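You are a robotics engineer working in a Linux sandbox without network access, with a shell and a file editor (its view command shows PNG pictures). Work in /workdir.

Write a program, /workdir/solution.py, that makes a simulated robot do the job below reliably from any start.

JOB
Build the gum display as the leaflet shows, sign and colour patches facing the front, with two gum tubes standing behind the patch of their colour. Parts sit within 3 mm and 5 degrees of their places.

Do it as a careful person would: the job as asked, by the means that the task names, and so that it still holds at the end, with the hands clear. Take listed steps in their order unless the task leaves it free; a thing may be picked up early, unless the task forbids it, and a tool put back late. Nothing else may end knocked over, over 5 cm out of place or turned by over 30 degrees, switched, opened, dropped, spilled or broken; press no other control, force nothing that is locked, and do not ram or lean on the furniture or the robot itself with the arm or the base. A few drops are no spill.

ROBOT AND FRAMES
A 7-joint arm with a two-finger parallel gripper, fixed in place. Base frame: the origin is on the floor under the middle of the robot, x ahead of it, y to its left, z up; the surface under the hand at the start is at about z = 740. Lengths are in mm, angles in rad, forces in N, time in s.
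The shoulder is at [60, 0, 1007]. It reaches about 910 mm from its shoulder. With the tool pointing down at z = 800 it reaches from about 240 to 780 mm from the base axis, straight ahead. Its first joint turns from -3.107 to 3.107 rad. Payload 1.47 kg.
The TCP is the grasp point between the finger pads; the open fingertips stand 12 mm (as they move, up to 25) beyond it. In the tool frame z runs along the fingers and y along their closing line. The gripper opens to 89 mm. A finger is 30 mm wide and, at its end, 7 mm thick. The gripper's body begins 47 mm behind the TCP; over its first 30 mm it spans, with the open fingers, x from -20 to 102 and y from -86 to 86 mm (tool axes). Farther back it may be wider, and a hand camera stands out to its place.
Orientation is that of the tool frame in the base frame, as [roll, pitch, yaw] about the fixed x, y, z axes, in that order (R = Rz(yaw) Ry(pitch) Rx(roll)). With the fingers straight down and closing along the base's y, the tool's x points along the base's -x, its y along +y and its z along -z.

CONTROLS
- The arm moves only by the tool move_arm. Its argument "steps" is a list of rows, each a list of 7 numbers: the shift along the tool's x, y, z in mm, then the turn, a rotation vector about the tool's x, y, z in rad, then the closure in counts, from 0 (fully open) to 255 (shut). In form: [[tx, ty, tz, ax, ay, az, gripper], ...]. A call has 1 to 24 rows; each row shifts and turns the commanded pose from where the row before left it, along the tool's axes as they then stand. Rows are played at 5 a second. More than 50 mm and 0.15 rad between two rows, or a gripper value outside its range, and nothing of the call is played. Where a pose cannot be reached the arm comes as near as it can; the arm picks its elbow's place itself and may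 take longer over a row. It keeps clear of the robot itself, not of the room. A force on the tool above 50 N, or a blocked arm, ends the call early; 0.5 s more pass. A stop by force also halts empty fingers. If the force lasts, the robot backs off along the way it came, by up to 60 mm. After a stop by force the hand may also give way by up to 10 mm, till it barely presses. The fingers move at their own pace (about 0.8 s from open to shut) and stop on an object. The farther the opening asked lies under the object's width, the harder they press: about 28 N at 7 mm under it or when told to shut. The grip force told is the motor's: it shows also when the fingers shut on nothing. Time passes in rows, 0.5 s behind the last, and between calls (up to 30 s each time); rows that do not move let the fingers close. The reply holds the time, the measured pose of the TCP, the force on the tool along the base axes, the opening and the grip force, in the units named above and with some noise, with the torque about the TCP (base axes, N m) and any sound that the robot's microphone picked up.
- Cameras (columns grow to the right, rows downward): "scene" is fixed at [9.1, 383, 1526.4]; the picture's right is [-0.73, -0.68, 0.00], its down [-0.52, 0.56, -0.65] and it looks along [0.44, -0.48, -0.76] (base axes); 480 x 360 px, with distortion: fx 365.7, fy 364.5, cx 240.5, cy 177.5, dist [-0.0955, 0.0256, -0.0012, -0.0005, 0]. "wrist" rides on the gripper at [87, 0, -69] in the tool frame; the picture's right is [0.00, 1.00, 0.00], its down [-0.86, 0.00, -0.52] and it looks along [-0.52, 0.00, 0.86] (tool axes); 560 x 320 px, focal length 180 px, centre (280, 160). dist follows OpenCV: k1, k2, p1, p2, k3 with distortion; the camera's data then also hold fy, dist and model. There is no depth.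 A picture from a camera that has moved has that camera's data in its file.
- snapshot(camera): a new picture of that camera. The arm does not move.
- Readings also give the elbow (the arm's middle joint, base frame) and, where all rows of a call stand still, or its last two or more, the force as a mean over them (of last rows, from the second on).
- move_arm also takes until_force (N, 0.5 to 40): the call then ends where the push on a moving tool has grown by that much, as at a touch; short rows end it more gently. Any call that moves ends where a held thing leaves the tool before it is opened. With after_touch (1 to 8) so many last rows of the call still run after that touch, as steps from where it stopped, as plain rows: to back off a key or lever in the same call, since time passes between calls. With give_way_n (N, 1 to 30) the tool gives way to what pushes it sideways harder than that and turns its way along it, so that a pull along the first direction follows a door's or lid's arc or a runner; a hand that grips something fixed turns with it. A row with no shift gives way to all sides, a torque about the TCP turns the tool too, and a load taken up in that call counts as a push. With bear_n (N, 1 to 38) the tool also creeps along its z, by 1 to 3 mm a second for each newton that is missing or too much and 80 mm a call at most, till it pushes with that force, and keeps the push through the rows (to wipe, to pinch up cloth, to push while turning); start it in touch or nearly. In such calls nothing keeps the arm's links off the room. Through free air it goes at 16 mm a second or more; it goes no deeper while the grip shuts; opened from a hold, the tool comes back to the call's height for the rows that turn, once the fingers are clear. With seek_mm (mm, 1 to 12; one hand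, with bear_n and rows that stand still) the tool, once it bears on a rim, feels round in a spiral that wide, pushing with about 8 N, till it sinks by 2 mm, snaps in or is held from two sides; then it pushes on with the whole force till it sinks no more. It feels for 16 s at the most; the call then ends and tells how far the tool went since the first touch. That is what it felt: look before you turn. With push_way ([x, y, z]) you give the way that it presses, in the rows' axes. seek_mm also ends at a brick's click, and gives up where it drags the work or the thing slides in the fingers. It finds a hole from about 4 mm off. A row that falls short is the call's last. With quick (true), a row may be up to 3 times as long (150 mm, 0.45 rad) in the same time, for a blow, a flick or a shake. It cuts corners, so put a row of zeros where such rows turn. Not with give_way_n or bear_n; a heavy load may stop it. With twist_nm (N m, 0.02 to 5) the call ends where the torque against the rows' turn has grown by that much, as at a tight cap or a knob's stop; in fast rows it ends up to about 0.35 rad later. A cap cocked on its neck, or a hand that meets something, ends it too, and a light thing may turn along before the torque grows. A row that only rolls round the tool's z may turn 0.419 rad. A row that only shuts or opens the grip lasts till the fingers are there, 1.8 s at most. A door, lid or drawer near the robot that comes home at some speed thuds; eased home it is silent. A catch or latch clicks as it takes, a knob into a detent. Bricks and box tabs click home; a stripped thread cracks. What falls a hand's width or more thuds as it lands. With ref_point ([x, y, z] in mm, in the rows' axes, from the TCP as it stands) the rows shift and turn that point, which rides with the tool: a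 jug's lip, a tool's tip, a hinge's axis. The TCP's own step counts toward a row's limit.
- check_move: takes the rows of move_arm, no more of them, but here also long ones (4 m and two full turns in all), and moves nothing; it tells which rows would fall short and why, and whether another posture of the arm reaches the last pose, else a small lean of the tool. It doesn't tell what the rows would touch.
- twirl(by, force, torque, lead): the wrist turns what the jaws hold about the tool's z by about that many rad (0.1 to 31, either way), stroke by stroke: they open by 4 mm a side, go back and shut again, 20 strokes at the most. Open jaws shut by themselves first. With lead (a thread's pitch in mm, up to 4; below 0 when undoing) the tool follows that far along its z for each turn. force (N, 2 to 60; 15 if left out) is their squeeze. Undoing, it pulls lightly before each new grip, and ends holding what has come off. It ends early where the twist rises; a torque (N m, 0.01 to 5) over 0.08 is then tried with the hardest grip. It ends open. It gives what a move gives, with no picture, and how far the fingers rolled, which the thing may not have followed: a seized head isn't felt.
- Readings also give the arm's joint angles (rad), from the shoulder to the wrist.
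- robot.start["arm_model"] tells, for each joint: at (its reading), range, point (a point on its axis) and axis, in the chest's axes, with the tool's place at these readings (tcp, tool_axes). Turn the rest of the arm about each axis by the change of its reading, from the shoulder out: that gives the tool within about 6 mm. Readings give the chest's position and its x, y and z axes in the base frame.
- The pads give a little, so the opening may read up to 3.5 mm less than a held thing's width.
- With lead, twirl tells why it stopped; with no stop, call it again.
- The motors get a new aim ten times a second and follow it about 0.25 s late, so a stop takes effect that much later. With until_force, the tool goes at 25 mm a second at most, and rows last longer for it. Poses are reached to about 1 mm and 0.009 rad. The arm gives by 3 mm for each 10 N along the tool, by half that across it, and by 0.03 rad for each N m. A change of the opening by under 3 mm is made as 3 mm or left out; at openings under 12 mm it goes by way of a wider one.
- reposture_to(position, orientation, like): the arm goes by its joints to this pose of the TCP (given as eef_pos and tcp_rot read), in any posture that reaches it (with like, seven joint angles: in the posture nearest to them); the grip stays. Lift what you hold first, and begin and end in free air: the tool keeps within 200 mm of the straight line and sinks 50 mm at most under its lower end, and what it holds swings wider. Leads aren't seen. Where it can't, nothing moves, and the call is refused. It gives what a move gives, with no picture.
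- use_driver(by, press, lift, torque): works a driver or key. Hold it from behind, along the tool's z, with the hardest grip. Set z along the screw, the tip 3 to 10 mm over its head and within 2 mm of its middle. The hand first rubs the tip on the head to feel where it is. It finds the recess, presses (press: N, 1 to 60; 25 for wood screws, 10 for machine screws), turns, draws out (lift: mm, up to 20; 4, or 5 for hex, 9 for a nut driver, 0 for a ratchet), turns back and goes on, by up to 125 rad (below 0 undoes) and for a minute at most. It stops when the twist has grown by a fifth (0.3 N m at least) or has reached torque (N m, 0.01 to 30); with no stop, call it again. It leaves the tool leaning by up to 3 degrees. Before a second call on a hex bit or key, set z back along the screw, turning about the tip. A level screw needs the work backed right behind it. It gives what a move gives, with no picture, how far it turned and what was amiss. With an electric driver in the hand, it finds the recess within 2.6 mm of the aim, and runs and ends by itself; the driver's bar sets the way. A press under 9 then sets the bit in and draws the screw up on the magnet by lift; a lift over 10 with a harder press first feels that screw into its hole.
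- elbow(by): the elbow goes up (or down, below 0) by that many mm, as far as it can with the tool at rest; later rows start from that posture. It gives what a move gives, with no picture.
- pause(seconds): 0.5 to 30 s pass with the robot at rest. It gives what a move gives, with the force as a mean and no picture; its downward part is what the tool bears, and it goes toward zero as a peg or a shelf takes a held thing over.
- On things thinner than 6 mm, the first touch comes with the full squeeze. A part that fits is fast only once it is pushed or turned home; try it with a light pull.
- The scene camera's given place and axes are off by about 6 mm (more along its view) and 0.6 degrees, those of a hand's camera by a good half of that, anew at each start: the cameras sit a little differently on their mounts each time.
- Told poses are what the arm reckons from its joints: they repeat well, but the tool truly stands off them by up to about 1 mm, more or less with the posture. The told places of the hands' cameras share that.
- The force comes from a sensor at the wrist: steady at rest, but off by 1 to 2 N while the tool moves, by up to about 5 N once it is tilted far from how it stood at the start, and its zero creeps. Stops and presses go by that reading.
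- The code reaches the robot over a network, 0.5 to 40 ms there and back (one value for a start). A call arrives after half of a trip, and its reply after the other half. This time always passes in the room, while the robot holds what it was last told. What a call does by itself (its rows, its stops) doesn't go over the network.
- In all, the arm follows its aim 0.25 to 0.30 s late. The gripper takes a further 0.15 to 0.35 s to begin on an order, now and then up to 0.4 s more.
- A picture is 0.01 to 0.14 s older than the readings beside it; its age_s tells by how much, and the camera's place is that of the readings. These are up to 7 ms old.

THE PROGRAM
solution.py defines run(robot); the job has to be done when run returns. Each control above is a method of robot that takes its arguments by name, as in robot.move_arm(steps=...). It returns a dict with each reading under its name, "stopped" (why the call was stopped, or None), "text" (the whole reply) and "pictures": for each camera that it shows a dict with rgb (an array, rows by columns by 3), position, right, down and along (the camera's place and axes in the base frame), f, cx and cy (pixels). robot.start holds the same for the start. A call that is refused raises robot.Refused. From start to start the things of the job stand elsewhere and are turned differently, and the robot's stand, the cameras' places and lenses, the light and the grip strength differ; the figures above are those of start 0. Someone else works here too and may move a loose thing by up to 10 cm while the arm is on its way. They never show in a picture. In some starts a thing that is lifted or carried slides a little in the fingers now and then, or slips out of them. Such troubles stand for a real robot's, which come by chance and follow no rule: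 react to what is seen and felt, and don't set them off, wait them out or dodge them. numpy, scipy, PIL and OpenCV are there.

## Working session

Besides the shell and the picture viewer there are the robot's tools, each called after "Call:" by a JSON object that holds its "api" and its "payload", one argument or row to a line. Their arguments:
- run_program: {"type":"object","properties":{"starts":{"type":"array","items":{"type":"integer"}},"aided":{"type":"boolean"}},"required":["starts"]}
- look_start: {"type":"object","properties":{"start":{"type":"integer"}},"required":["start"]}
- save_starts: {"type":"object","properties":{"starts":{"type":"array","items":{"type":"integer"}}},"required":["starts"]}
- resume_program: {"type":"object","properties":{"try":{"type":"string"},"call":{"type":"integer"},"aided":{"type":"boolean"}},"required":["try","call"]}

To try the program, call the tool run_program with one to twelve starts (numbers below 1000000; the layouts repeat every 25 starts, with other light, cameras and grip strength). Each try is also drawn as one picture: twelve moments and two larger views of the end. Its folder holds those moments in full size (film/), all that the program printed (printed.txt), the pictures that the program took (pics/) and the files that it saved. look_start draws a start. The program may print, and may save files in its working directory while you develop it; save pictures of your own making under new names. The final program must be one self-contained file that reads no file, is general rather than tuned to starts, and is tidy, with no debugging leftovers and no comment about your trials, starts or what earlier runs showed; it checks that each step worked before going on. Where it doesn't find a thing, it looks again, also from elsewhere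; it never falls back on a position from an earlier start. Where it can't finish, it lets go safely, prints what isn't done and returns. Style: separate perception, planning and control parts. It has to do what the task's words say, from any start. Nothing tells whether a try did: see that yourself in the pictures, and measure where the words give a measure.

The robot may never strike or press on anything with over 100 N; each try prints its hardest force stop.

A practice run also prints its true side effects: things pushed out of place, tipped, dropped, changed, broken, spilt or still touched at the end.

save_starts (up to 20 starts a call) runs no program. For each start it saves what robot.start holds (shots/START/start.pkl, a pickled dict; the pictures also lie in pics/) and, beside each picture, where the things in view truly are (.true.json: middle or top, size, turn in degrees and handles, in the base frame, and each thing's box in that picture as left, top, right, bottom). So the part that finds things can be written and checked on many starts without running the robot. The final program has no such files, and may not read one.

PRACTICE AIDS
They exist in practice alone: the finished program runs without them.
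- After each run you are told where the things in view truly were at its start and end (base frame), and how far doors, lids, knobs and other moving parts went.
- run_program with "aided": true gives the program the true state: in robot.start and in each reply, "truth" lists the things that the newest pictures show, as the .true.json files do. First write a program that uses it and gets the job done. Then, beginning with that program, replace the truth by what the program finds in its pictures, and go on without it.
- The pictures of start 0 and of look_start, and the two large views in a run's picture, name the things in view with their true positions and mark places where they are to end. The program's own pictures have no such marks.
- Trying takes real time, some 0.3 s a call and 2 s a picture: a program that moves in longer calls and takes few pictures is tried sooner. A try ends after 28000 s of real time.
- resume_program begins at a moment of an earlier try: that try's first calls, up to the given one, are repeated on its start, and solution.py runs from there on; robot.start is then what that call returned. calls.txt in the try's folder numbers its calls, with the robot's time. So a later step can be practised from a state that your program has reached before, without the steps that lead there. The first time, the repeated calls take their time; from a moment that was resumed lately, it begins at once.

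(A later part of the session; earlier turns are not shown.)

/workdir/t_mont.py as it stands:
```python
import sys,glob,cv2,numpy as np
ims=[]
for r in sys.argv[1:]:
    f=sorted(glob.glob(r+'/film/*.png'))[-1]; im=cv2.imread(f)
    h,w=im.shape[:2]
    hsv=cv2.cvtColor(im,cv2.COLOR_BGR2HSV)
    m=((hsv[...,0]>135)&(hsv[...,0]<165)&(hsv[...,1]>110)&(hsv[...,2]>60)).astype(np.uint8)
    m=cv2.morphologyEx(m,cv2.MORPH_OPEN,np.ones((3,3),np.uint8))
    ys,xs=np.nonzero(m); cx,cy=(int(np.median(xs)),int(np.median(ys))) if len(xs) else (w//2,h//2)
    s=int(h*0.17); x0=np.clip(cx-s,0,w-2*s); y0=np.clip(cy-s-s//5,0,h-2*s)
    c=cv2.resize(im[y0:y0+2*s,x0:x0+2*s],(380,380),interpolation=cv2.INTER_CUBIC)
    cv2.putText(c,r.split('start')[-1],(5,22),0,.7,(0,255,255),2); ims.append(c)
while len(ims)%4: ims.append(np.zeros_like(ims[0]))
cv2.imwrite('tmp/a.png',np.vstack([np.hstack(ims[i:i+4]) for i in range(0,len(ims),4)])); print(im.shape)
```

Call:
{"api": "run_program", "payload": {
  "starts": [1024,1025,1026,1027,1028,1029,1030,1031,1032,1033,1034,1035]
}}

```text
start 1024: the program ran to its end; ended at 978 s after 623 calls; force stops 0; side effects: none; picture: runs/066_start1024/film.png
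truly, at the start (base frame, mm): side panel middle [648.0, 175.0, 802.0], turned -45.0 degrees; side panel middle [729.0, 94.0, 802.0], turned -45.0 degrees; step block middle [338.0, 457.0, 763.0], turned -45.0 degrees; low wall middle [228.0, 309.0, 776.0], turned -45.0 degrees; medium wall middle [282.0, 363.0, 785.0], turned -45.0 degrees; tall wall middle [255.0, 336.0, 790.0], turned -45.0 degrees; lane divider middle [622.0, 202.0, 777.0], turned -45.0 degrees; lane divider middle [675.0, 148.0, 777.0], turned -45.0 degrees; lane divider middle [702.0, 121.0, 777.0], turned -45.0 degrees; sign post middle [364.0, 541.0, 820.0], turned -45.0 degrees; sign post middle [421.0, 484.0, 820.0], turned -45.0 degrees; header sign middle [309.0, 390.0, 789.0], turned -45.0 degrees; teal gum tube middle [535.0, 113.0, 787.0], turned -10.0 degrees; teal gum tube middle [535.0, 17.0, 787.0], turned -61.0 degrees; orange gum tube middle [631.0, 17.0, 787.0], turned 24.0 degrees; orange gum tube middle [428.0, 124.0, 787.0], turned 160.0 degrees
truly, at the end (base frame, mm): side panel middle [590.0, 251.0, 806.0], turned -45.0 degrees; side panel middle [456.0, 385.0, 806.0], turned -45.0 degrees; step block middle [539.0, 335.0, 785.0], turned -45.0 degrees; low wall middle [488.0, 284.0, 794.0], turned -45.0 degrees; medium wall middle [523.0, 318.0, 803.0], turned -45.0 degrees; tall wall middle [557.0, 351.0, 808.0], turned -45.0 degrees; lane divider middle [489.0, 351.0, 825.0], turned -45.0 degrees; lane divider middle [522.0, 318.0, 825.0], turned -45.0 degrees; lane divider middle [556.0, 284.0, 825.0], turned -45.0 degrees; sign post middle [524.0, 425.0, 824.0], turned -45.0 degrees; sign post middle [630.0, 319.0, 824.0], turned -45.0 degrees; header sign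 middle [576.0, 372.0, 898.0], turned -45.0 degrees; teal gum tube middle [489.0, 384.0, 837.0], turned 37.0 degrees; teal gum tube middle [455.0, 351.0, 809.0], turned 12.0 degrees; orange gum tube middle [488.0, 317.0, 809.0], turned 102.0 degrees; orange gum tube middle [523.0, 351.0, 837.0], turned -128.0 degrees
The display is built and stocked.

start 1025: the program ran to its end; ended at 982 s after 630 calls; force stops 0; side effects: none; picture: runs/066_start1025/film.png
truly, at the start (base frame, mm): side panel middle [482.0, -235.0, 802.0], turned -90.0 degrees; side panel middle [482.0, -349.0, 802.0], turned -90.0 degrees; step block middle [462.0, 184.0, 763.0], turned -90.0 degrees; low wall middle [280.0, 157.0, 776.0], turned -90.0 degrees; medium wall middle [356.0, 157.0, 785.0], turned -90.0 degrees; tall wall middle [318.0, 157.0, 790.0], turned -90.0 degrees; lane divider middle [482.0, -197.0, 777.0], turned -90.0 degrees; lane divider middle [482.0, -273.0, 777.0], turned -90.0 degrees; lane divider middle [482.0, -311.0, 777.0], turned -90.0 degrees; sign post middle [540.0, 225.0, 820.0], turned -90.0 degrees; sign post middle [540.0, 145.0, 820.0], turned -90.0 degrees; header sign middle [394.0, 157.0, 789.0], turned -90.0 degrees; teal gum tube middle [358.0, -198.0, 787.0], turned -55.0 degrees; teal gum tube middle [290.0, -266.0, 787.0], turned -106.0 degrees; orange gum tube middle [358.0, -334.0, 787.0], turned -21.0 degrees; orange gum tube middle [298.0, -112.0, 787.0], turned -33.0 degrees
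truly, at the end (base frame, mm): side panel middle [494.0, -140.0, 806.0], turned -90.0 degrees; side panel middle [494.0, 50.0, 806.0], turned -90.0 degrees; step block middle [518.0, -46.0, 785.0], turned -90.0 degrees; low wall middle [446.0, -45.0, 794.0], turned -90.0 degrees; medium wall middle [494.0, -45.0, 803.0], turned -90.0 degrees; tall wall middle [542.0, -45.0, 808.0], turned -90.0 degrees; lane divider middle [494.0, 2.0, 825.0], turned -90.0 degrees; lane divider middle [494.0, -45.0, 825.0], turned -90.0 degrees; lane divider middle [494.0, -93.0, 825.0], turned -90.0 degrees; sign post middle [571.0, 30.0, 824.0], turned -90.0 degrees; sign post middle [571.0, -120.0, 824.0], turned -90.0 degrees; header sign middle [571.0, -45.0, 898.0], turned -90.0 degrees; teal gum tube middle [518.0, 25.0, 837.0], turned 45.0 degrees; teal gum tube middle [470.0, 26.0, 809.0], turned -64.0 degrees; orange gum tube middle [470.0, -22.0, 809.0], turned 56.0 degrees; orange gum tube middle [518.0, -21.0, 837.0], turned 31.0 degrees
The display is built and stocked.

start 1026: the program ran to its end; ended at 960 s after 600 calls; force stops 0; side effects: none; picture: runs/066_start1026/film.png
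truly, at the start (base frame, mm): side panel middle [578.0, 245.0, 802.0], turned -45.0 degrees; side panel middle [658.0, 165.0, 802.0], turned -45.0 degrees; step block middle [267.0, 528.0, 763.0], turned -45.0 degrees; low wall middle [158.0, 380.0, 776.0], turned -45.0 degrees; medium wall middle [211.0, 433.0, 785.0], turned -45.0 degrees; tall wall middle [184.0, 407.0, 790.0], turned -45.0 degrees; lane divider middle [551.0, 272.0, 777.0], turned -45.0 degrees; lane divider middle [605.0, 219.0, 777.0], turned -45.0 degrees; lane divider middle [631.0, 192.0, 777.0], turned -45.0 degrees; sign post middle [293.0, 612.0, 820.0], turned -45.0 degrees; sign post middle [350.0, 555.0, 820.0], turned -45.0 degrees; header sign middle [238.0, 460.0, 789.0], turned -45.0 degrees; teal gum tube middle [464.0, 184.0, 787.0], turned -10.0 degrees; teal gum tube middle [464.0, 88.0, 787.0], turned -61.0 degrees; orange gum tube middle [560.0, 88.0, 787.0], turned 24.0 degrees; orange gum tube middle [368.0, 184.0, 787.0], turned -95.0 degrees
truly, at the end (base frame, mm): side panel middle [520.0, 321.0, 806.0], turned -45.0 degrees; side panel middle [385.0, 455.0, 806.0], turned -45.0 degrees; step block middle [469.0, 406.0, 785.0], turned -45.0 degrees; low wall middle [418.0, 354.0, 794.0], turned -45.0 degrees; medium wall middle [452.0, 388.0, 803.0], turned -45.0 degrees; tall wall middle [486.0, 422.0, 808.0], turned -45.0 degrees; lane divider middle [419.0, 421.0, 825.0], turned -45.0 degrees; lane divider middle [452.0, 388.0, 825.0], turned -45.0 degrees; lane divider middle [486.0, 354.0, 825.0], turned -45.0 degrees; sign post middle [453.0, 495.0, 824.0], turned -45.0 degrees; sign post middle [559.0, 389.0, 824.0], turned -45.0 degrees; header sign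 middle [506.0, 442.0, 898.0], turned -45.0 degrees; teal gum tube middle [419.0, 455.0, 837.0], turned 55.0 degrees; teal gum tube middle [385.0, 421.0, 809.0], turned -27.0 degrees; orange gum tube middle [419.0, 387.0, 809.0], turned 94.0 degrees; orange gum tube middle [453.0, 422.0, 837.0], turned -34.0 degrees
The display is built and stocked.

start 1027: the program ran to its end; ended at 1226 s after 773 calls; force stops 0; side effects: none; picture: runs/066_start1027/film.png
truly, at the start (base frame, mm): side panel middle [648.0, 245.0, 802.0], turned -45.0 degrees; side panel middle [729.0, 165.0, 802.0], turned -45.0 degrees; step block middle [338.0, 528.0, 763.0], turned -45.0 degrees; low wall middle [228.0, 380.0, 776.0], turned -45.0 degrees; medium wall middle [282.0, 434.0, 785.0], turned -45.0 degrees; tall wall middle [255.0, 407.0, 790.0], turned -45.0 degrees; lane divider middle [621.0, 272.0, 777.0], turned -45.0 degrees; lane divider middle [675.0, 219.0, 777.0], turned -45.0 degrees; lane divider middle [702.0, 192.0, 777.0], turned -45.0 degrees; sign post middle [364.0, 612.0, 820.0], turned -45.0 degrees; sign post middle [421.0, 555.0, 820.0], turned -45.0 degrees; header sign middle [309.0, 460.0, 789.0], turned -45.0 degrees; teal gum tube middle [528.0, 197.0, 787.0], turned -129.0 degrees; teal gum tube middle [535.0, 88.0, 787.0], turned -61.0 degrees; orange gum tube middle [616.0, 86.0, 787.0], turned -138.0 degrees; orange gum tube middle [438.0, 184.0, 787.0], turned -95.0 degrees
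truly, at the end (base frame, mm): side panel middle [591.0, 322.0, 806.0], turned -45.0 degrees; side panel middle [456.0, 456.0, 806.0], turned -45.0 degrees; step block middle [540.0, 405.0, 785.0], turned -45.0 degrees; low wall middle [490.0, 355.0, 794.0], turned -45.0 degrees; medium wall middle [524.0, 389.0, 803.0], turned -45.0 degrees; tall wall middle [557.0, 423.0, 808.0], turned -45.0 degrees; lane divider middle [490.0, 423.0, 825.0], turned -45.0 degrees; lane divider middle [523.0, 389.0, 825.0], turned -45.0 degrees; lane divider middle [557.0, 356.0, 825.0], turned -45.0 degrees; sign post middle [524.0, 496.0, 824.0], turned -45.0 degrees; sign post middle [630.0, 390.0, 824.0], turned -45.0 degrees; header sign middle [577.0, 443.0, 898.0], turned -45.0 degrees; teal gum tube middle [490.0, 455.0, 837.0], turned -5.0 degrees; teal gum tube middle [456.0, 421.0, 809.0], turned -25.0 degrees; orange gum tube middle [489.0, 389.0, 809.0], turned -59.0 degrees; orange gum tube middle [523.0, 422.0, 837.0], turned -29.0 degrees
orange gum tube: it slipped out of the fingers
purple gum tube: it slipped out of the fingers
purple gum tube: it had to be moved before it could be taken the right way
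orange gum tube: it slipped out of the fingers
The display is built and stocked.

start 1028: the program ran to its end; ended at 1009 s after 637 calls; force stops 0; side effects: none; picture: runs/066_start1028/film.png
truly, at the start (base frame, mm): side panel middle [482.0, -285.0, 802.0], turned -90.0 degrees; side panel middle [482.0, -399.0, 802.0], turned -90.0 degrees; step block middle [462.0, 134.0, 763.0], turned -90.0 degrees; low wall middle [280.0, 107.0, 776.0], turned -90.0 degrees; medium wall middle [356.0, 107.0, 785.0], turned -90.0 degrees; tall wall middle [318.0, 107.0, 790.0], turned -90.0 degrees; lane divider middle [482.0, -247.0, 777.0], turned -90.0 degrees; lane divider middle [482.0, -323.0, 777.0], turned -90.0 degrees; lane divider middle [482.0, -361.0, 777.0], turned -90.0 degrees; sign post middle [540.0, 175.0, 820.0], turned -90.0 degrees; sign post middle [540.0, 95.0, 820.0], turned -90.0 degrees; header sign middle [394.0, 107.0, 789.0], turned -90.0 degrees; teal gum tube middle [377.0, -246.0, 787.0], turned -55.0 degrees; teal gum tube middle [290.0, -316.0, 787.0], turned -106.0 degrees; orange gum tube middle [358.0, -384.0, 787.0], turned -21.0 degrees; orange gum tube middle [290.0, -180.0, 787.0], turned -140.0 degrees
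truly, at the end (base frame, mm): side panel middle [495.0, -190.0, 806.0], turned -90.0 degrees; side panel middle [495.0, 0.0, 806.0], turned -90.0 degrees; step block middle [518.0, -95.0, 785.0], turned -90.0 degrees; low wall middle [447.0, -95.0, 794.0], turned -90.0 degrees; medium wall middle [495.0, -95.0, 803.0], turned -90.0 degrees; tall wall middle [543.0, -95.0, 808.0], turned -90.0 degrees; lane divider middle [495.0, -47.0, 825.0], turned -90.0 degrees; lane divider middle [495.0, -95.0, 825.0], turned -90.0 degrees; lane divider middle [495.0, -142.0, 825.0], turned -91.0 degrees; sign post middle [571.0, -20.0, 824.0], turned -90.0 degrees; sign post middle [571.0, -170.0, 824.0], turned -91.0 degrees; header sign middle [571.0, -95.0, 898.0], turned -90.0 degrees; teal gum tube middle [519.0, -24.0, 837.0], turned 20.0 degrees; teal gum tube middle [471.0, -23.0, 809.0], turned -59.0 degrees; orange gum tube middle [471.0, -71.0, 809.0], turned 60.0 degrees; orange gum tube middle [520.0, -71.0, 837.0], turned -73.0 degrees
The display is built and stocked.

start 1029: the program ran to its end; ended at 1029 s after 645 calls; force stops 0; side effects: none; picture: runs/066_start1029/film.png
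truly, at the start (base frame, mm): side panel middle [613.0, 210.0, 802.0], turned -45.0 degrees; side panel middle [694.0, 130.0, 802.0], turned -45.0 degrees; step block middle [303.0, 472.0, 763.0], turned 132.0 degrees; low wall middle [193.0, 344.0, 776.0], turned -45.0 degrees; medium wall middle [247.0, 398.0, 785.0], turned -45.0 degrees; tall wall middle [220.0, 371.0, 790.0], turned -45.0 degrees; lane divider middle [586.0, 237.0, 777.0], turned -45.0 degrees; lane divider middle [640.0, 183.0, 777.0], turned -45.0 degrees; lane divider middle [667.0, 156.0, 777.0], turned -45.0 degrees; sign post middle [329.0, 576.0, 820.0], turned -45.0 degrees; sign post middle [385.0, 520.0, 820.0], turned -45.0 degrees; header sign middle [274.0, 425.0, 789.0], turned -45.0 degrees; teal gum tube middle [499.0, 149.0, 787.0], turned -10.0 degrees; teal gum tube middle [499.0, 52.0, 787.0], turned -61.0 degrees; orange gum tube middle [595.0, 52.0, 787.0], turned 24.0 degrees; orange gum tube middle [403.0, 149.0, 787.0], turned -95.0 degrees
truly, at the end (base frame, mm): side panel middle [555.0, 286.0, 806.0], turned -45.0 degrees; side panel middle [420.0, 420.0, 806.0], turned -45.0 degrees; step block middle [504.0, 370.0, 785.0], turned 135.0 degrees; low wall middle [454.0, 319.0, 794.0], turned -45.0 degrees; medium wall middle [488.0, 353.0, 803.0], turned -45.0 degrees; tall wall middle [522.0, 387.0, 808.0], turned -45.0 degrees; lane divider middle [454.0, 386.0, 825.0], turned -45.0 degrees; lane divider middle [488.0, 353.0, 825.0], turned -45.0 degrees; lane divider middle [521.0, 319.0, 825.0], turned -45.0 degrees; sign post middle [488.0, 460.0, 824.0], turned -45.0 degrees; sign post middle [595.0, 354.0, 824.0], turned -45.0 degrees; header sign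 middle [542.0, 407.0, 898.0], turned -45.0 degrees; teal gum tube middle [454.0, 420.0, 837.0], turned 33.0 degrees; teal gum tube middle [419.0, 386.0, 809.0], turned -23.0 degrees; orange gum tube middle [454.0, 352.0, 809.0], turned 99.0 degrees; orange gum tube middle [487.0, 387.0, 837.0], turned -27.0 degrees
step block: it had to be moved before it could be taken the right way
The display is built and stocked.

start 1030: the program ran to its end; ended at 1056 s after 684 calls; force stops 0; side effects: none; picture: runs/066_start1030/film.png
truly, at the start (base frame, mm): side panel middle [648.0, 175.0, 802.0], turned -45.0 degrees; side panel middle [729.0, 94.0, 802.0], turned -45.0 degrees; step block middle [338.0, 457.0, 763.0], turned -45.0 degrees; low wall middle [228.0, 309.0, 776.0], turned -45.0 degrees; medium wall middle [282.0, 363.0, 785.0], turned -45.0 degrees; tall wall middle [255.0, 336.0, 790.0], turned -45.0 degrees; lane divider middle [622.0, 202.0, 777.0], turned -45.0 degrees; lane divider middle [675.0, 148.0, 777.0], turned -45.0 degrees; lane divider middle [702.0, 121.0, 777.0], turned -45.0 degrees; sign post middle [364.0, 541.0, 820.0], turned -45.0 degrees; sign post middle [421.0, 484.0, 820.0], turned -45.0 degrees; header sign middle [309.0, 390.0, 789.0], turned -45.0 degrees; teal gum tube middle [535.0, 113.0, 787.0], turned -10.0 degrees; teal gum tube middle [535.0, 17.0, 787.0], turned -61.0 degrees; orange gum tube middle [631.0, 17.0, 787.0], turned 24.0 degrees; orange gum tube middle [438.0, 113.0, 787.0], turned -95.0 degrees
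truly, at the end (base frame, mm): side panel middle [590.0, 251.0, 806.0], turned -45.0 degrees; side panel middle [456.0, 385.0, 806.0], turned -45.0 degrees; step block middle [540.0, 334.0, 785.0], turned -45.0 degrees; low wall middle [489.0, 283.0, 794.0], turned -45.0 degrees; medium wall middle [523.0, 317.0, 803.0], turned -45.0 degrees; tall wall middle [557.0, 351.0, 808.0], turned -45.0 degrees; lane divider middle [490.0, 351.0, 825.0], turned -45.0 degrees; lane divider middle [523.0, 317.0, 825.0], turned -45.0 degrees; lane divider middle [556.0, 284.0, 825.0], turned -45.0 degrees; sign post middle [524.0, 425.0, 824.0], turned -45.0 degrees; sign post middle [630.0, 319.0, 824.0], turned -45.0 degrees; header sign middle [577.0, 372.0, 898.0], turned -45.0 degrees; teal gum tube middle [490.0, 385.0, 837.0], turned 66.0 degrees; teal gum tube middle [456.0, 351.0, 809.0], turned -18.0 degrees; orange gum tube middle [489.0, 316.0, 809.0], turned 102.0 degrees; orange gum tube middle [523.0, 351.0, 837.0], turned -21.0 degrees
The display is built and stocked.

start 1031: the program ran to its end; ended at 895 s after 455 calls; force stops 0; side effects: none; picture: runs/066_start1031/film.png
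truly, at the start (base frame, mm): side panel middle [613.0, 210.0, 802.0], turned -45.0 degrees; side panel middle [694.0, 130.0, 802.0], turned -45.0 degrees; step block middle [303.0, 492.0, 763.0], turned -45.0 degrees; low wall middle [193.0, 344.0, 776.0], turned -45.0 degrees; medium wall middle [247.0, 398.0, 785.0], turned -45.0 degrees; tall wall middle [220.0, 371.0, 790.0], turned -45.0 degrees; lane divider middle [586.0, 237.0, 777.0], turned -45.0 degrees; lane divider middle [640.0, 183.0, 777.0], turned -45.0 degrees; lane divider middle [667.0, 156.0, 777.0], turned -45.0 degrees; sign post middle [329.0, 576.0, 820.0], turned -45.0 degrees; sign post middle [385.0, 520.0, 820.0], turned -45.0 degrees; header sign middle [274.0, 425.0, 789.0], turned -45.0 degrees; teal gum tube middle [499.0, 149.0, 787.0], turned -10.0 degrees; teal gum tube middle [499.0, 52.0, 787.0], turned -61.0 degrees; orange gum tube middle [595.0, 52.0, 787.0], turned 24.0 degrees; orange gum tube middle [395.0, 159.0, 787.0], turned -1.0 degrees
truly, at the end (base frame, mm): side panel middle [555.0, 286.0, 806.0], turned -45.0 degrees; side panel middle [470.0, 334.0, 773.0], turned -91.0 degrees; step block middle [303.0, 492.0, 763.0], turned -45.0 degrees; low wall middle [193.0, 344.0, 776.0], turned -45.0 degrees; medium wall middle [247.0, 398.0, 785.0], turned -45.0 degrees; tall wall middle [220.0, 371.0, 790.0], turned -45.0 degrees; lane divider middle [586.0, 237.0, 777.0], turned -45.0 degrees; lane divider middle [643.0, 186.0, 777.0], turned -45.0 degrees; lane divider middle [669.0, 159.0, 777.0], turned -45.0 degrees; sign post middle [329.0, 576.0, 820.0], turned -45.0 degrees; sign post middle [385.0, 520.0, 820.0], turned -45.0 degrees; header sign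 middle [274.0, 425.0, 789.0], turned -45.0 degrees; teal gum tube middle [350.0, 216.0, 787.0], turned 63.0 degrees; teal gum tube middle [499.0, 51.0, 787.0], turned -61.0 degrees; orange gum tube middle [393.0, 259.0, 787.0], turned 109.0 degrees; orange gum tube middle [395.0, 159.0, 787.0], turned -1.0 degrees
side panel: it slipped out of the fingers
side panel: things have been moved
side panel: room had to be made round it
side panel: the fingers did not close on it
side panel: room had to be made round it
side panel: it had to be moved before it could be taken the right way
side panel: things have been moved
side panel: things have been moved
side panel: room had to be made round it
Stopped: the hand has no room to take the side panel.
Not in place: side panel, step block, tall wall, medium wall, low wall, lane divider, lane divider, lane divider, sign post, sign post, header sign, teal gum tube, orange gum tube, purple gum tube, white gum tube, teal gum tube, orange gum tube, purple gum tube, white gum tube.

start 1032: the program ran to its end; ended at 1097 s after 678 calls; force stops 0; side effects: none; picture: runs/066_start1032/film.png
truly, at the start (base frame, mm): side panel middle [648.0, 175.0, 802.0], turned -45.0 degrees; side panel middle [729.0, 94.0, 802.0], turned -45.0 degrees; step block middle [338.0, 457.0, 763.0], turned -45.0 degrees; low wall middle [228.0, 309.0, 776.0], turned -45.0 degrees; medium wall middle [282.0, 363.0, 785.0], turned -45.0 degrees; tall wall middle [255.0, 336.0, 790.0], turned -45.0 degrees; lane divider middle [622.0, 202.0, 777.0], turned -45.0 degrees; lane divider middle [675.0, 148.0, 777.0], turned -45.0 degrees; lane divider middle [702.0, 121.0, 777.0], turned -45.0 degrees; sign post middle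 [364.0, 541.0, 820.0], turned -45.0 degrees; sign post middle [421.0, 484.0, 820.0], turned -45.0 degrees; header sign middle [309.0, 390.0, 789.0], turned -45.0 degrees; teal gum tube middle [535.0, 113.0, 787.0], turned -10.0 degrees; teal gum tube middle [535.0, 17.0, 787.0], turned -61.0 degrees; orange gum tube middle [631.0, 17.0, 787.0], turned 24.0 degrees; orange gum tube middle [436.0, 102.0, 787.0], turned -1.0 degrees
truly, at the end (base frame, mm): side panel middle [590.0, 251.0, 806.0], turned -45.0 degrees; side panel middle [456.0, 386.0, 806.0], turned -45.0 degrees; step block middle [539.0, 335.0, 785.0], turned -45.0 degrees; low wall middle [489.0, 284.0, 794.0], turned -45.0 degrees; medium wall middle [523.0, 318.0, 803.0], turned -45.0 degrees; tall wall middle [557.0, 352.0, 808.0], turned -45.0 degrees; lane divider middle [489.0, 352.0, 825.0], turned -45.0 degrees; lane divider middle [523.0, 318.0, 825.0], turned -45.0 degrees; lane divider middle [556.0, 285.0, 825.0], turned -45.0 degrees; sign post middle [524.0, 425.0, 824.0], turned -45.0 degrees; sign post middle [630.0, 319.0, 824.0], turned -45.0 degrees; header sign middle [577.0, 372.0, 898.0], turned -45.0 degrees; teal gum tube middle [490.0, 386.0, 837.0], turned 66.0 degrees; teal gum tube middle [456.0, 352.0, 809.0], turned -18.0 degrees; orange gum tube middle [489.0, 318.0, 809.0], turned 102.0 degrees; orange gum tube middle [523.0, 352.0, 837.0], turned 73.0 degrees
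step block: things have been moved
step block: it had to be moved before it could be taken the right way
The display is built and stocked.

start 1033: the program ran to its end; ended at 1012 s after 652 calls; force stops 0; side effects: none; picture: runs/066_start1033/film.png
truly, at the start (base frame, mm): side panel middle [613.0, 281.0, 802.0], turned -45.0 degrees; side panel middle [694.0, 200.0, 802.0], turned -45.0 degrees; step block middle [303.0, 563.0, 763.0], turned -45.0 degrees; low wall middle [193.0, 415.0, 776.0], turned -45.0 degrees; medium wall middle [247.0, 469.0, 785.0], turned -45.0 degrees; tall wall middle [220.0, 442.0, 790.0], turned -45.0 degrees; lane divider middle [586.0, 308.0, 777.0], turned -45.0 degrees; lane divider middle [640.0, 254.0, 777.0], turned -45.0 degrees; lane divider middle [667.0, 227.0, 777.0], turned -45.0 degrees; sign post middle [329.0, 647.0, 820.0], turned -45.0 degrees; sign post middle [385.0, 591.0, 820.0], turned -45.0 degrees; header sign middle [274.0, 496.0, 789.0], turned -45.0 degrees; teal gum tube middle [499.0, 219.0, 787.0], turned -10.0 degrees; teal gum tube middle [499.0, 123.0, 787.0], turned -61.0 degrees; orange gum tube middle [595.0, 123.0, 787.0], turned 24.0 degrees; orange gum tube middle [385.0, 216.0, 787.0], turned 87.0 degrees
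truly, at the end (base frame, mm): side panel middle [555.0, 357.0, 806.0], turned -45.0 degrees; side panel middle [420.0, 491.0, 806.0], turned -45.0 degrees; step block middle [505.0, 442.0, 785.0], turned -45.0 degrees; low wall middle [453.0, 390.0, 794.0], turned -45.0 degrees; medium wall middle [487.0, 424.0, 803.0], turned -45.0 degrees; tall wall middle [522.0, 457.0, 808.0], turned -45.0 degrees; lane divider middle [454.0, 458.0, 825.0], turned -45.0 degrees; lane divider middle [488.0, 424.0, 825.0], turned -45.0 degrees; lane divider middle [521.0, 390.0, 825.0], turned -46.0 degrees; sign post middle [489.0, 531.0, 824.0], turned -45.0 degrees; sign post middle [595.0, 425.0, 824.0], turned -45.0 degrees; header sign middle [542.0, 478.0, 898.0], turned -45.0 degrees; teal gum tube middle [455.0, 491.0, 837.0], turned 54.0 degrees; teal gum tube middle [420.0, 456.0, 809.0], turned -28.0 degrees; orange gum tube middle [454.0, 423.0, 809.0], turned 91.0 degrees; orange gum tube middle [488.0, 458.0, 837.0], turned 146.0 degrees
The display is built and stocked.

start 1034: the program ran to its end; ended at 1008 s after 650 calls; force stops 0; side effects: none; picture: runs/066_start1034/film.png
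truly, at the start (base frame, mm): side panel middle [719.0, 104.0, 802.0], turned -45.0 degrees; side panel middle [800.0, 23.0, 802.0], turned -45.0 degrees; step block middle [409.0, 386.0, 763.0], turned -45.0 degrees; low wall middle [299.0, 238.0, 776.0], turned -45.0 degrees; medium wall middle [353.0, 292.0, 785.0], turned -45.0 degrees; tall wall middle [326.0, 265.0, 790.0], turned -45.0 degrees; lane divider middle [692.0, 131.0, 777.0], turned -45.0 degrees; lane divider middle [746.0, 77.0, 777.0], turned -45.0 degrees; lane divider middle [773.0, 50.0, 777.0], turned -45.0 degrees; sign post middle [435.0, 470.0, 820.0], turned -45.0 degrees; sign post middle [491.0, 414.0, 820.0], turned -45.0 degrees; header sign middle [380.0, 319.0, 789.0], turned -45.0 degrees; teal gum tube middle [605.0, 43.0, 787.0], turned -10.0 degrees; teal gum tube middle [605.0, -54.0, 787.0], turned -61.0 degrees; orange gum tube middle [701.0, -54.0, 787.0], turned 24.0 degrees; orange gum tube middle [491.0, 50.0, 787.0], turned -37.0 degrees
truly, at the end (base frame, mm): side panel middle [661.0, 180.0, 806.0], turned -45.0 degrees; side panel middle [526.0, 314.0, 806.0], turned -45.0 degrees; step block middle [611.0, 264.0, 785.0], turned -45.0 degrees; low wall middle [560.0, 213.0, 794.0], turned -45.0 degrees; medium wall middle [593.0, 247.0, 803.0], turned -45.0 degrees; tall wall middle [627.0, 281.0, 808.0], turned -45.0 degrees; lane divider middle [560.0, 281.0, 825.0], turned -45.0 degrees; lane divider middle [593.0, 247.0, 825.0], turned -45.0 degrees; lane divider middle [627.0, 213.0, 825.0], turned -45.0 degrees; sign post middle [595.0, 354.0, 824.0], turned -45.0 degrees; sign post middle [701.0, 248.0, 824.0], turned -45.0 degrees; header sign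 middle [648.0, 302.0, 898.0], turned -45.0 degrees; teal gum tube middle [559.0, 314.0, 837.0], turned 109.0 degrees; teal gum tube middle [525.0, 280.0, 809.0], turned -10.0 degrees; orange gum tube middle [560.0, 246.0, 809.0], turned 107.0 degrees; orange gum tube middle [594.0, 281.0, 837.0], turned 46.0 degrees
teal gum tube: it slipped out of the fingers
The display is built and stocked.

start 1035: the program ran to its end; ended at 1192 s after 770 calls; force stops 0; side effects: none; picture: runs/066_start1035/film.png
truly, at the start (base frame, mm): side panel middle [684.0, 210.0, 802.0], turned -45.0 degrees; side panel middle [764.0, 130.0, 802.0], turned -45.0 degrees; step block middle [373.0, 492.0, 763.0], turned -45.0 degrees; low wall middle [264.0, 344.0, 776.0], turned -45.0 degrees; medium wall middle [317.0, 398.0, 785.0], turned -45.0 degrees; tall wall middle [291.0, 371.0, 790.0], turned -45.0 degrees; lane divider middle [657.0, 237.0, 777.0], turned -45.0 degrees; lane divider middle [711.0, 183.0, 777.0], turned -45.0 degrees; lane divider middle [737.0, 156.0, 777.0], turned -45.0 degrees; sign post middle [399.0, 576.0, 820.0], turned -45.0 degrees; sign post middle [456.0, 520.0, 820.0], turned -45.0 degrees; header sign middle [344.0, 425.0, 789.0], turned -45.0 degrees; teal gum tube middle [570.0, 149.0, 787.0], turned -10.0 degrees; teal gum tube middle [570.0, 52.0, 787.0], turned -61.0 degrees; orange gum tube middle [666.0, 52.0, 787.0], turned 24.0 degrees; orange gum tube middle [474.0, 149.0, 787.0], turned -95.0 degrees
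truly, at the end (base frame, mm): side panel middle [626.0, 287.0, 806.0], turned -45.0 degrees; side panel middle [491.0, 421.0, 806.0], turned -45.0 degrees; step block middle [576.0, 371.0, 785.0], turned -45.0 degrees; low wall middle [525.0, 320.0, 794.0], turned -45.0 degrees; medium wall middle [558.0, 354.0, 803.0], turned -45.0 degrees; tall wall middle [592.0, 388.0, 808.0], turned -45.0 degrees; lane divider middle [525.0, 388.0, 825.0], turned -45.0 degrees; lane divider middle [558.0, 354.0, 825.0], turned -44.0 degrees; lane divider middle [592.0, 321.0, 825.0], turned -45.0 degrees; sign post middle [559.0, 460.0, 824.0], turned -44.0 degrees; sign post middle [665.0, 354.0, 824.0], turned -45.0 degrees; header sign middle [612.0, 407.0, 898.0], turned -45.0 degrees; teal gum tube middle [525.0, 421.0, 837.0], turned 35.0 degrees; teal gum tube middle [491.0, 386.0, 809.0], turned -21.0 degrees; orange gum tube middle [526.0, 353.0, 809.0], turned 103.0 degrees; orange gum tube middle [560.0, 388.0, 837.0], turned -25.0 degrees
orange gum tube: it slipped out of the fingers
The display is built and stocked.
```

```bash
cd /workdir && cp solution.py tmp/final_066.py && cp -r src tmp/src_066 && python3 t_mont.py runs/066_start* && cat runs/066_start1031/printed.txt; ls runs/066_start1031 runs/066_start1031/pics | head -80
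```

```text
(400, 640, 3)
side panel: it slipped out of the fingers
side panel: things have been moved
side panel: room had to be made round it
side panel: the fingers did not close on it
side panel: room had to be made round it
side panel: it had to be moved before it could be taken the right way
side panel: things have been moved
side panel: things have been moved
side panel: room had to be made round it
Stopped: the hand has no room to take the side panel.
Not in place: side panel, step block, tall wall, medium wall, low wall, lane divider, lane divider, lane divider, sign post, sign post, header sign, teal gum tube, orange gum tube, purple gum tube, white gum tube, teal gum tube, orange gum tube, purple gum tube, white gum tube.
runs/066_start1031:
calls.txt
film
film.png
pics
printed.txt
solution.py

runs/066_start1031/pics:
000_scene.json
000_scene.png
000_wrist.json
000_wrist.png
004_scene.json
004_scene.png
007_wrist.json
007_wrist.png
011_wrist.json
011_wrist.png
014_wrist.json
014_wrist.png
018_wrist.json
018_wrist.png
021_wrist.json
021_wrist.png
025_wrist.json
025_wrist.png
028_wrist.json
028_wrist.png
032_wrist.json
032_wrist.png
035_wrist.json
035_wrist.png
038_wrist.json
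038_wrist.png
043_wrist.json
043_wrist.png
046_wrist.json
046_wrist.png
050_wrist.json
050_wrist.png
054_wrist.json
054_wrist.png
058_wrist.json
058_wrist.png
062_wrist.json
062_wrist.png
067_wrist.json
067_wrist.png
070_wrist.json
070_wrist.png
075_wrist.json
075_wrist.png
080_wrist.json
080_wrist.png
085_wrist.json
085_wrist.png
091_wrist.json
091_wrist.png
113_wrist.json
113_wrist.png
118_wrist.json
118_wrist.png
123_wrist.json
123_wrist.png
133_wrist.json
133_wrist.png
134_wrist.json
134_wrist.png
138_wrist.json
138_wrist.png
141_wrist.json
141_wrist.png
144_wrist.json
144_wrist.png
148_wrist.json
148_wrist.png
153_wrist.json
153_wrist.png
157_wrist.json
```

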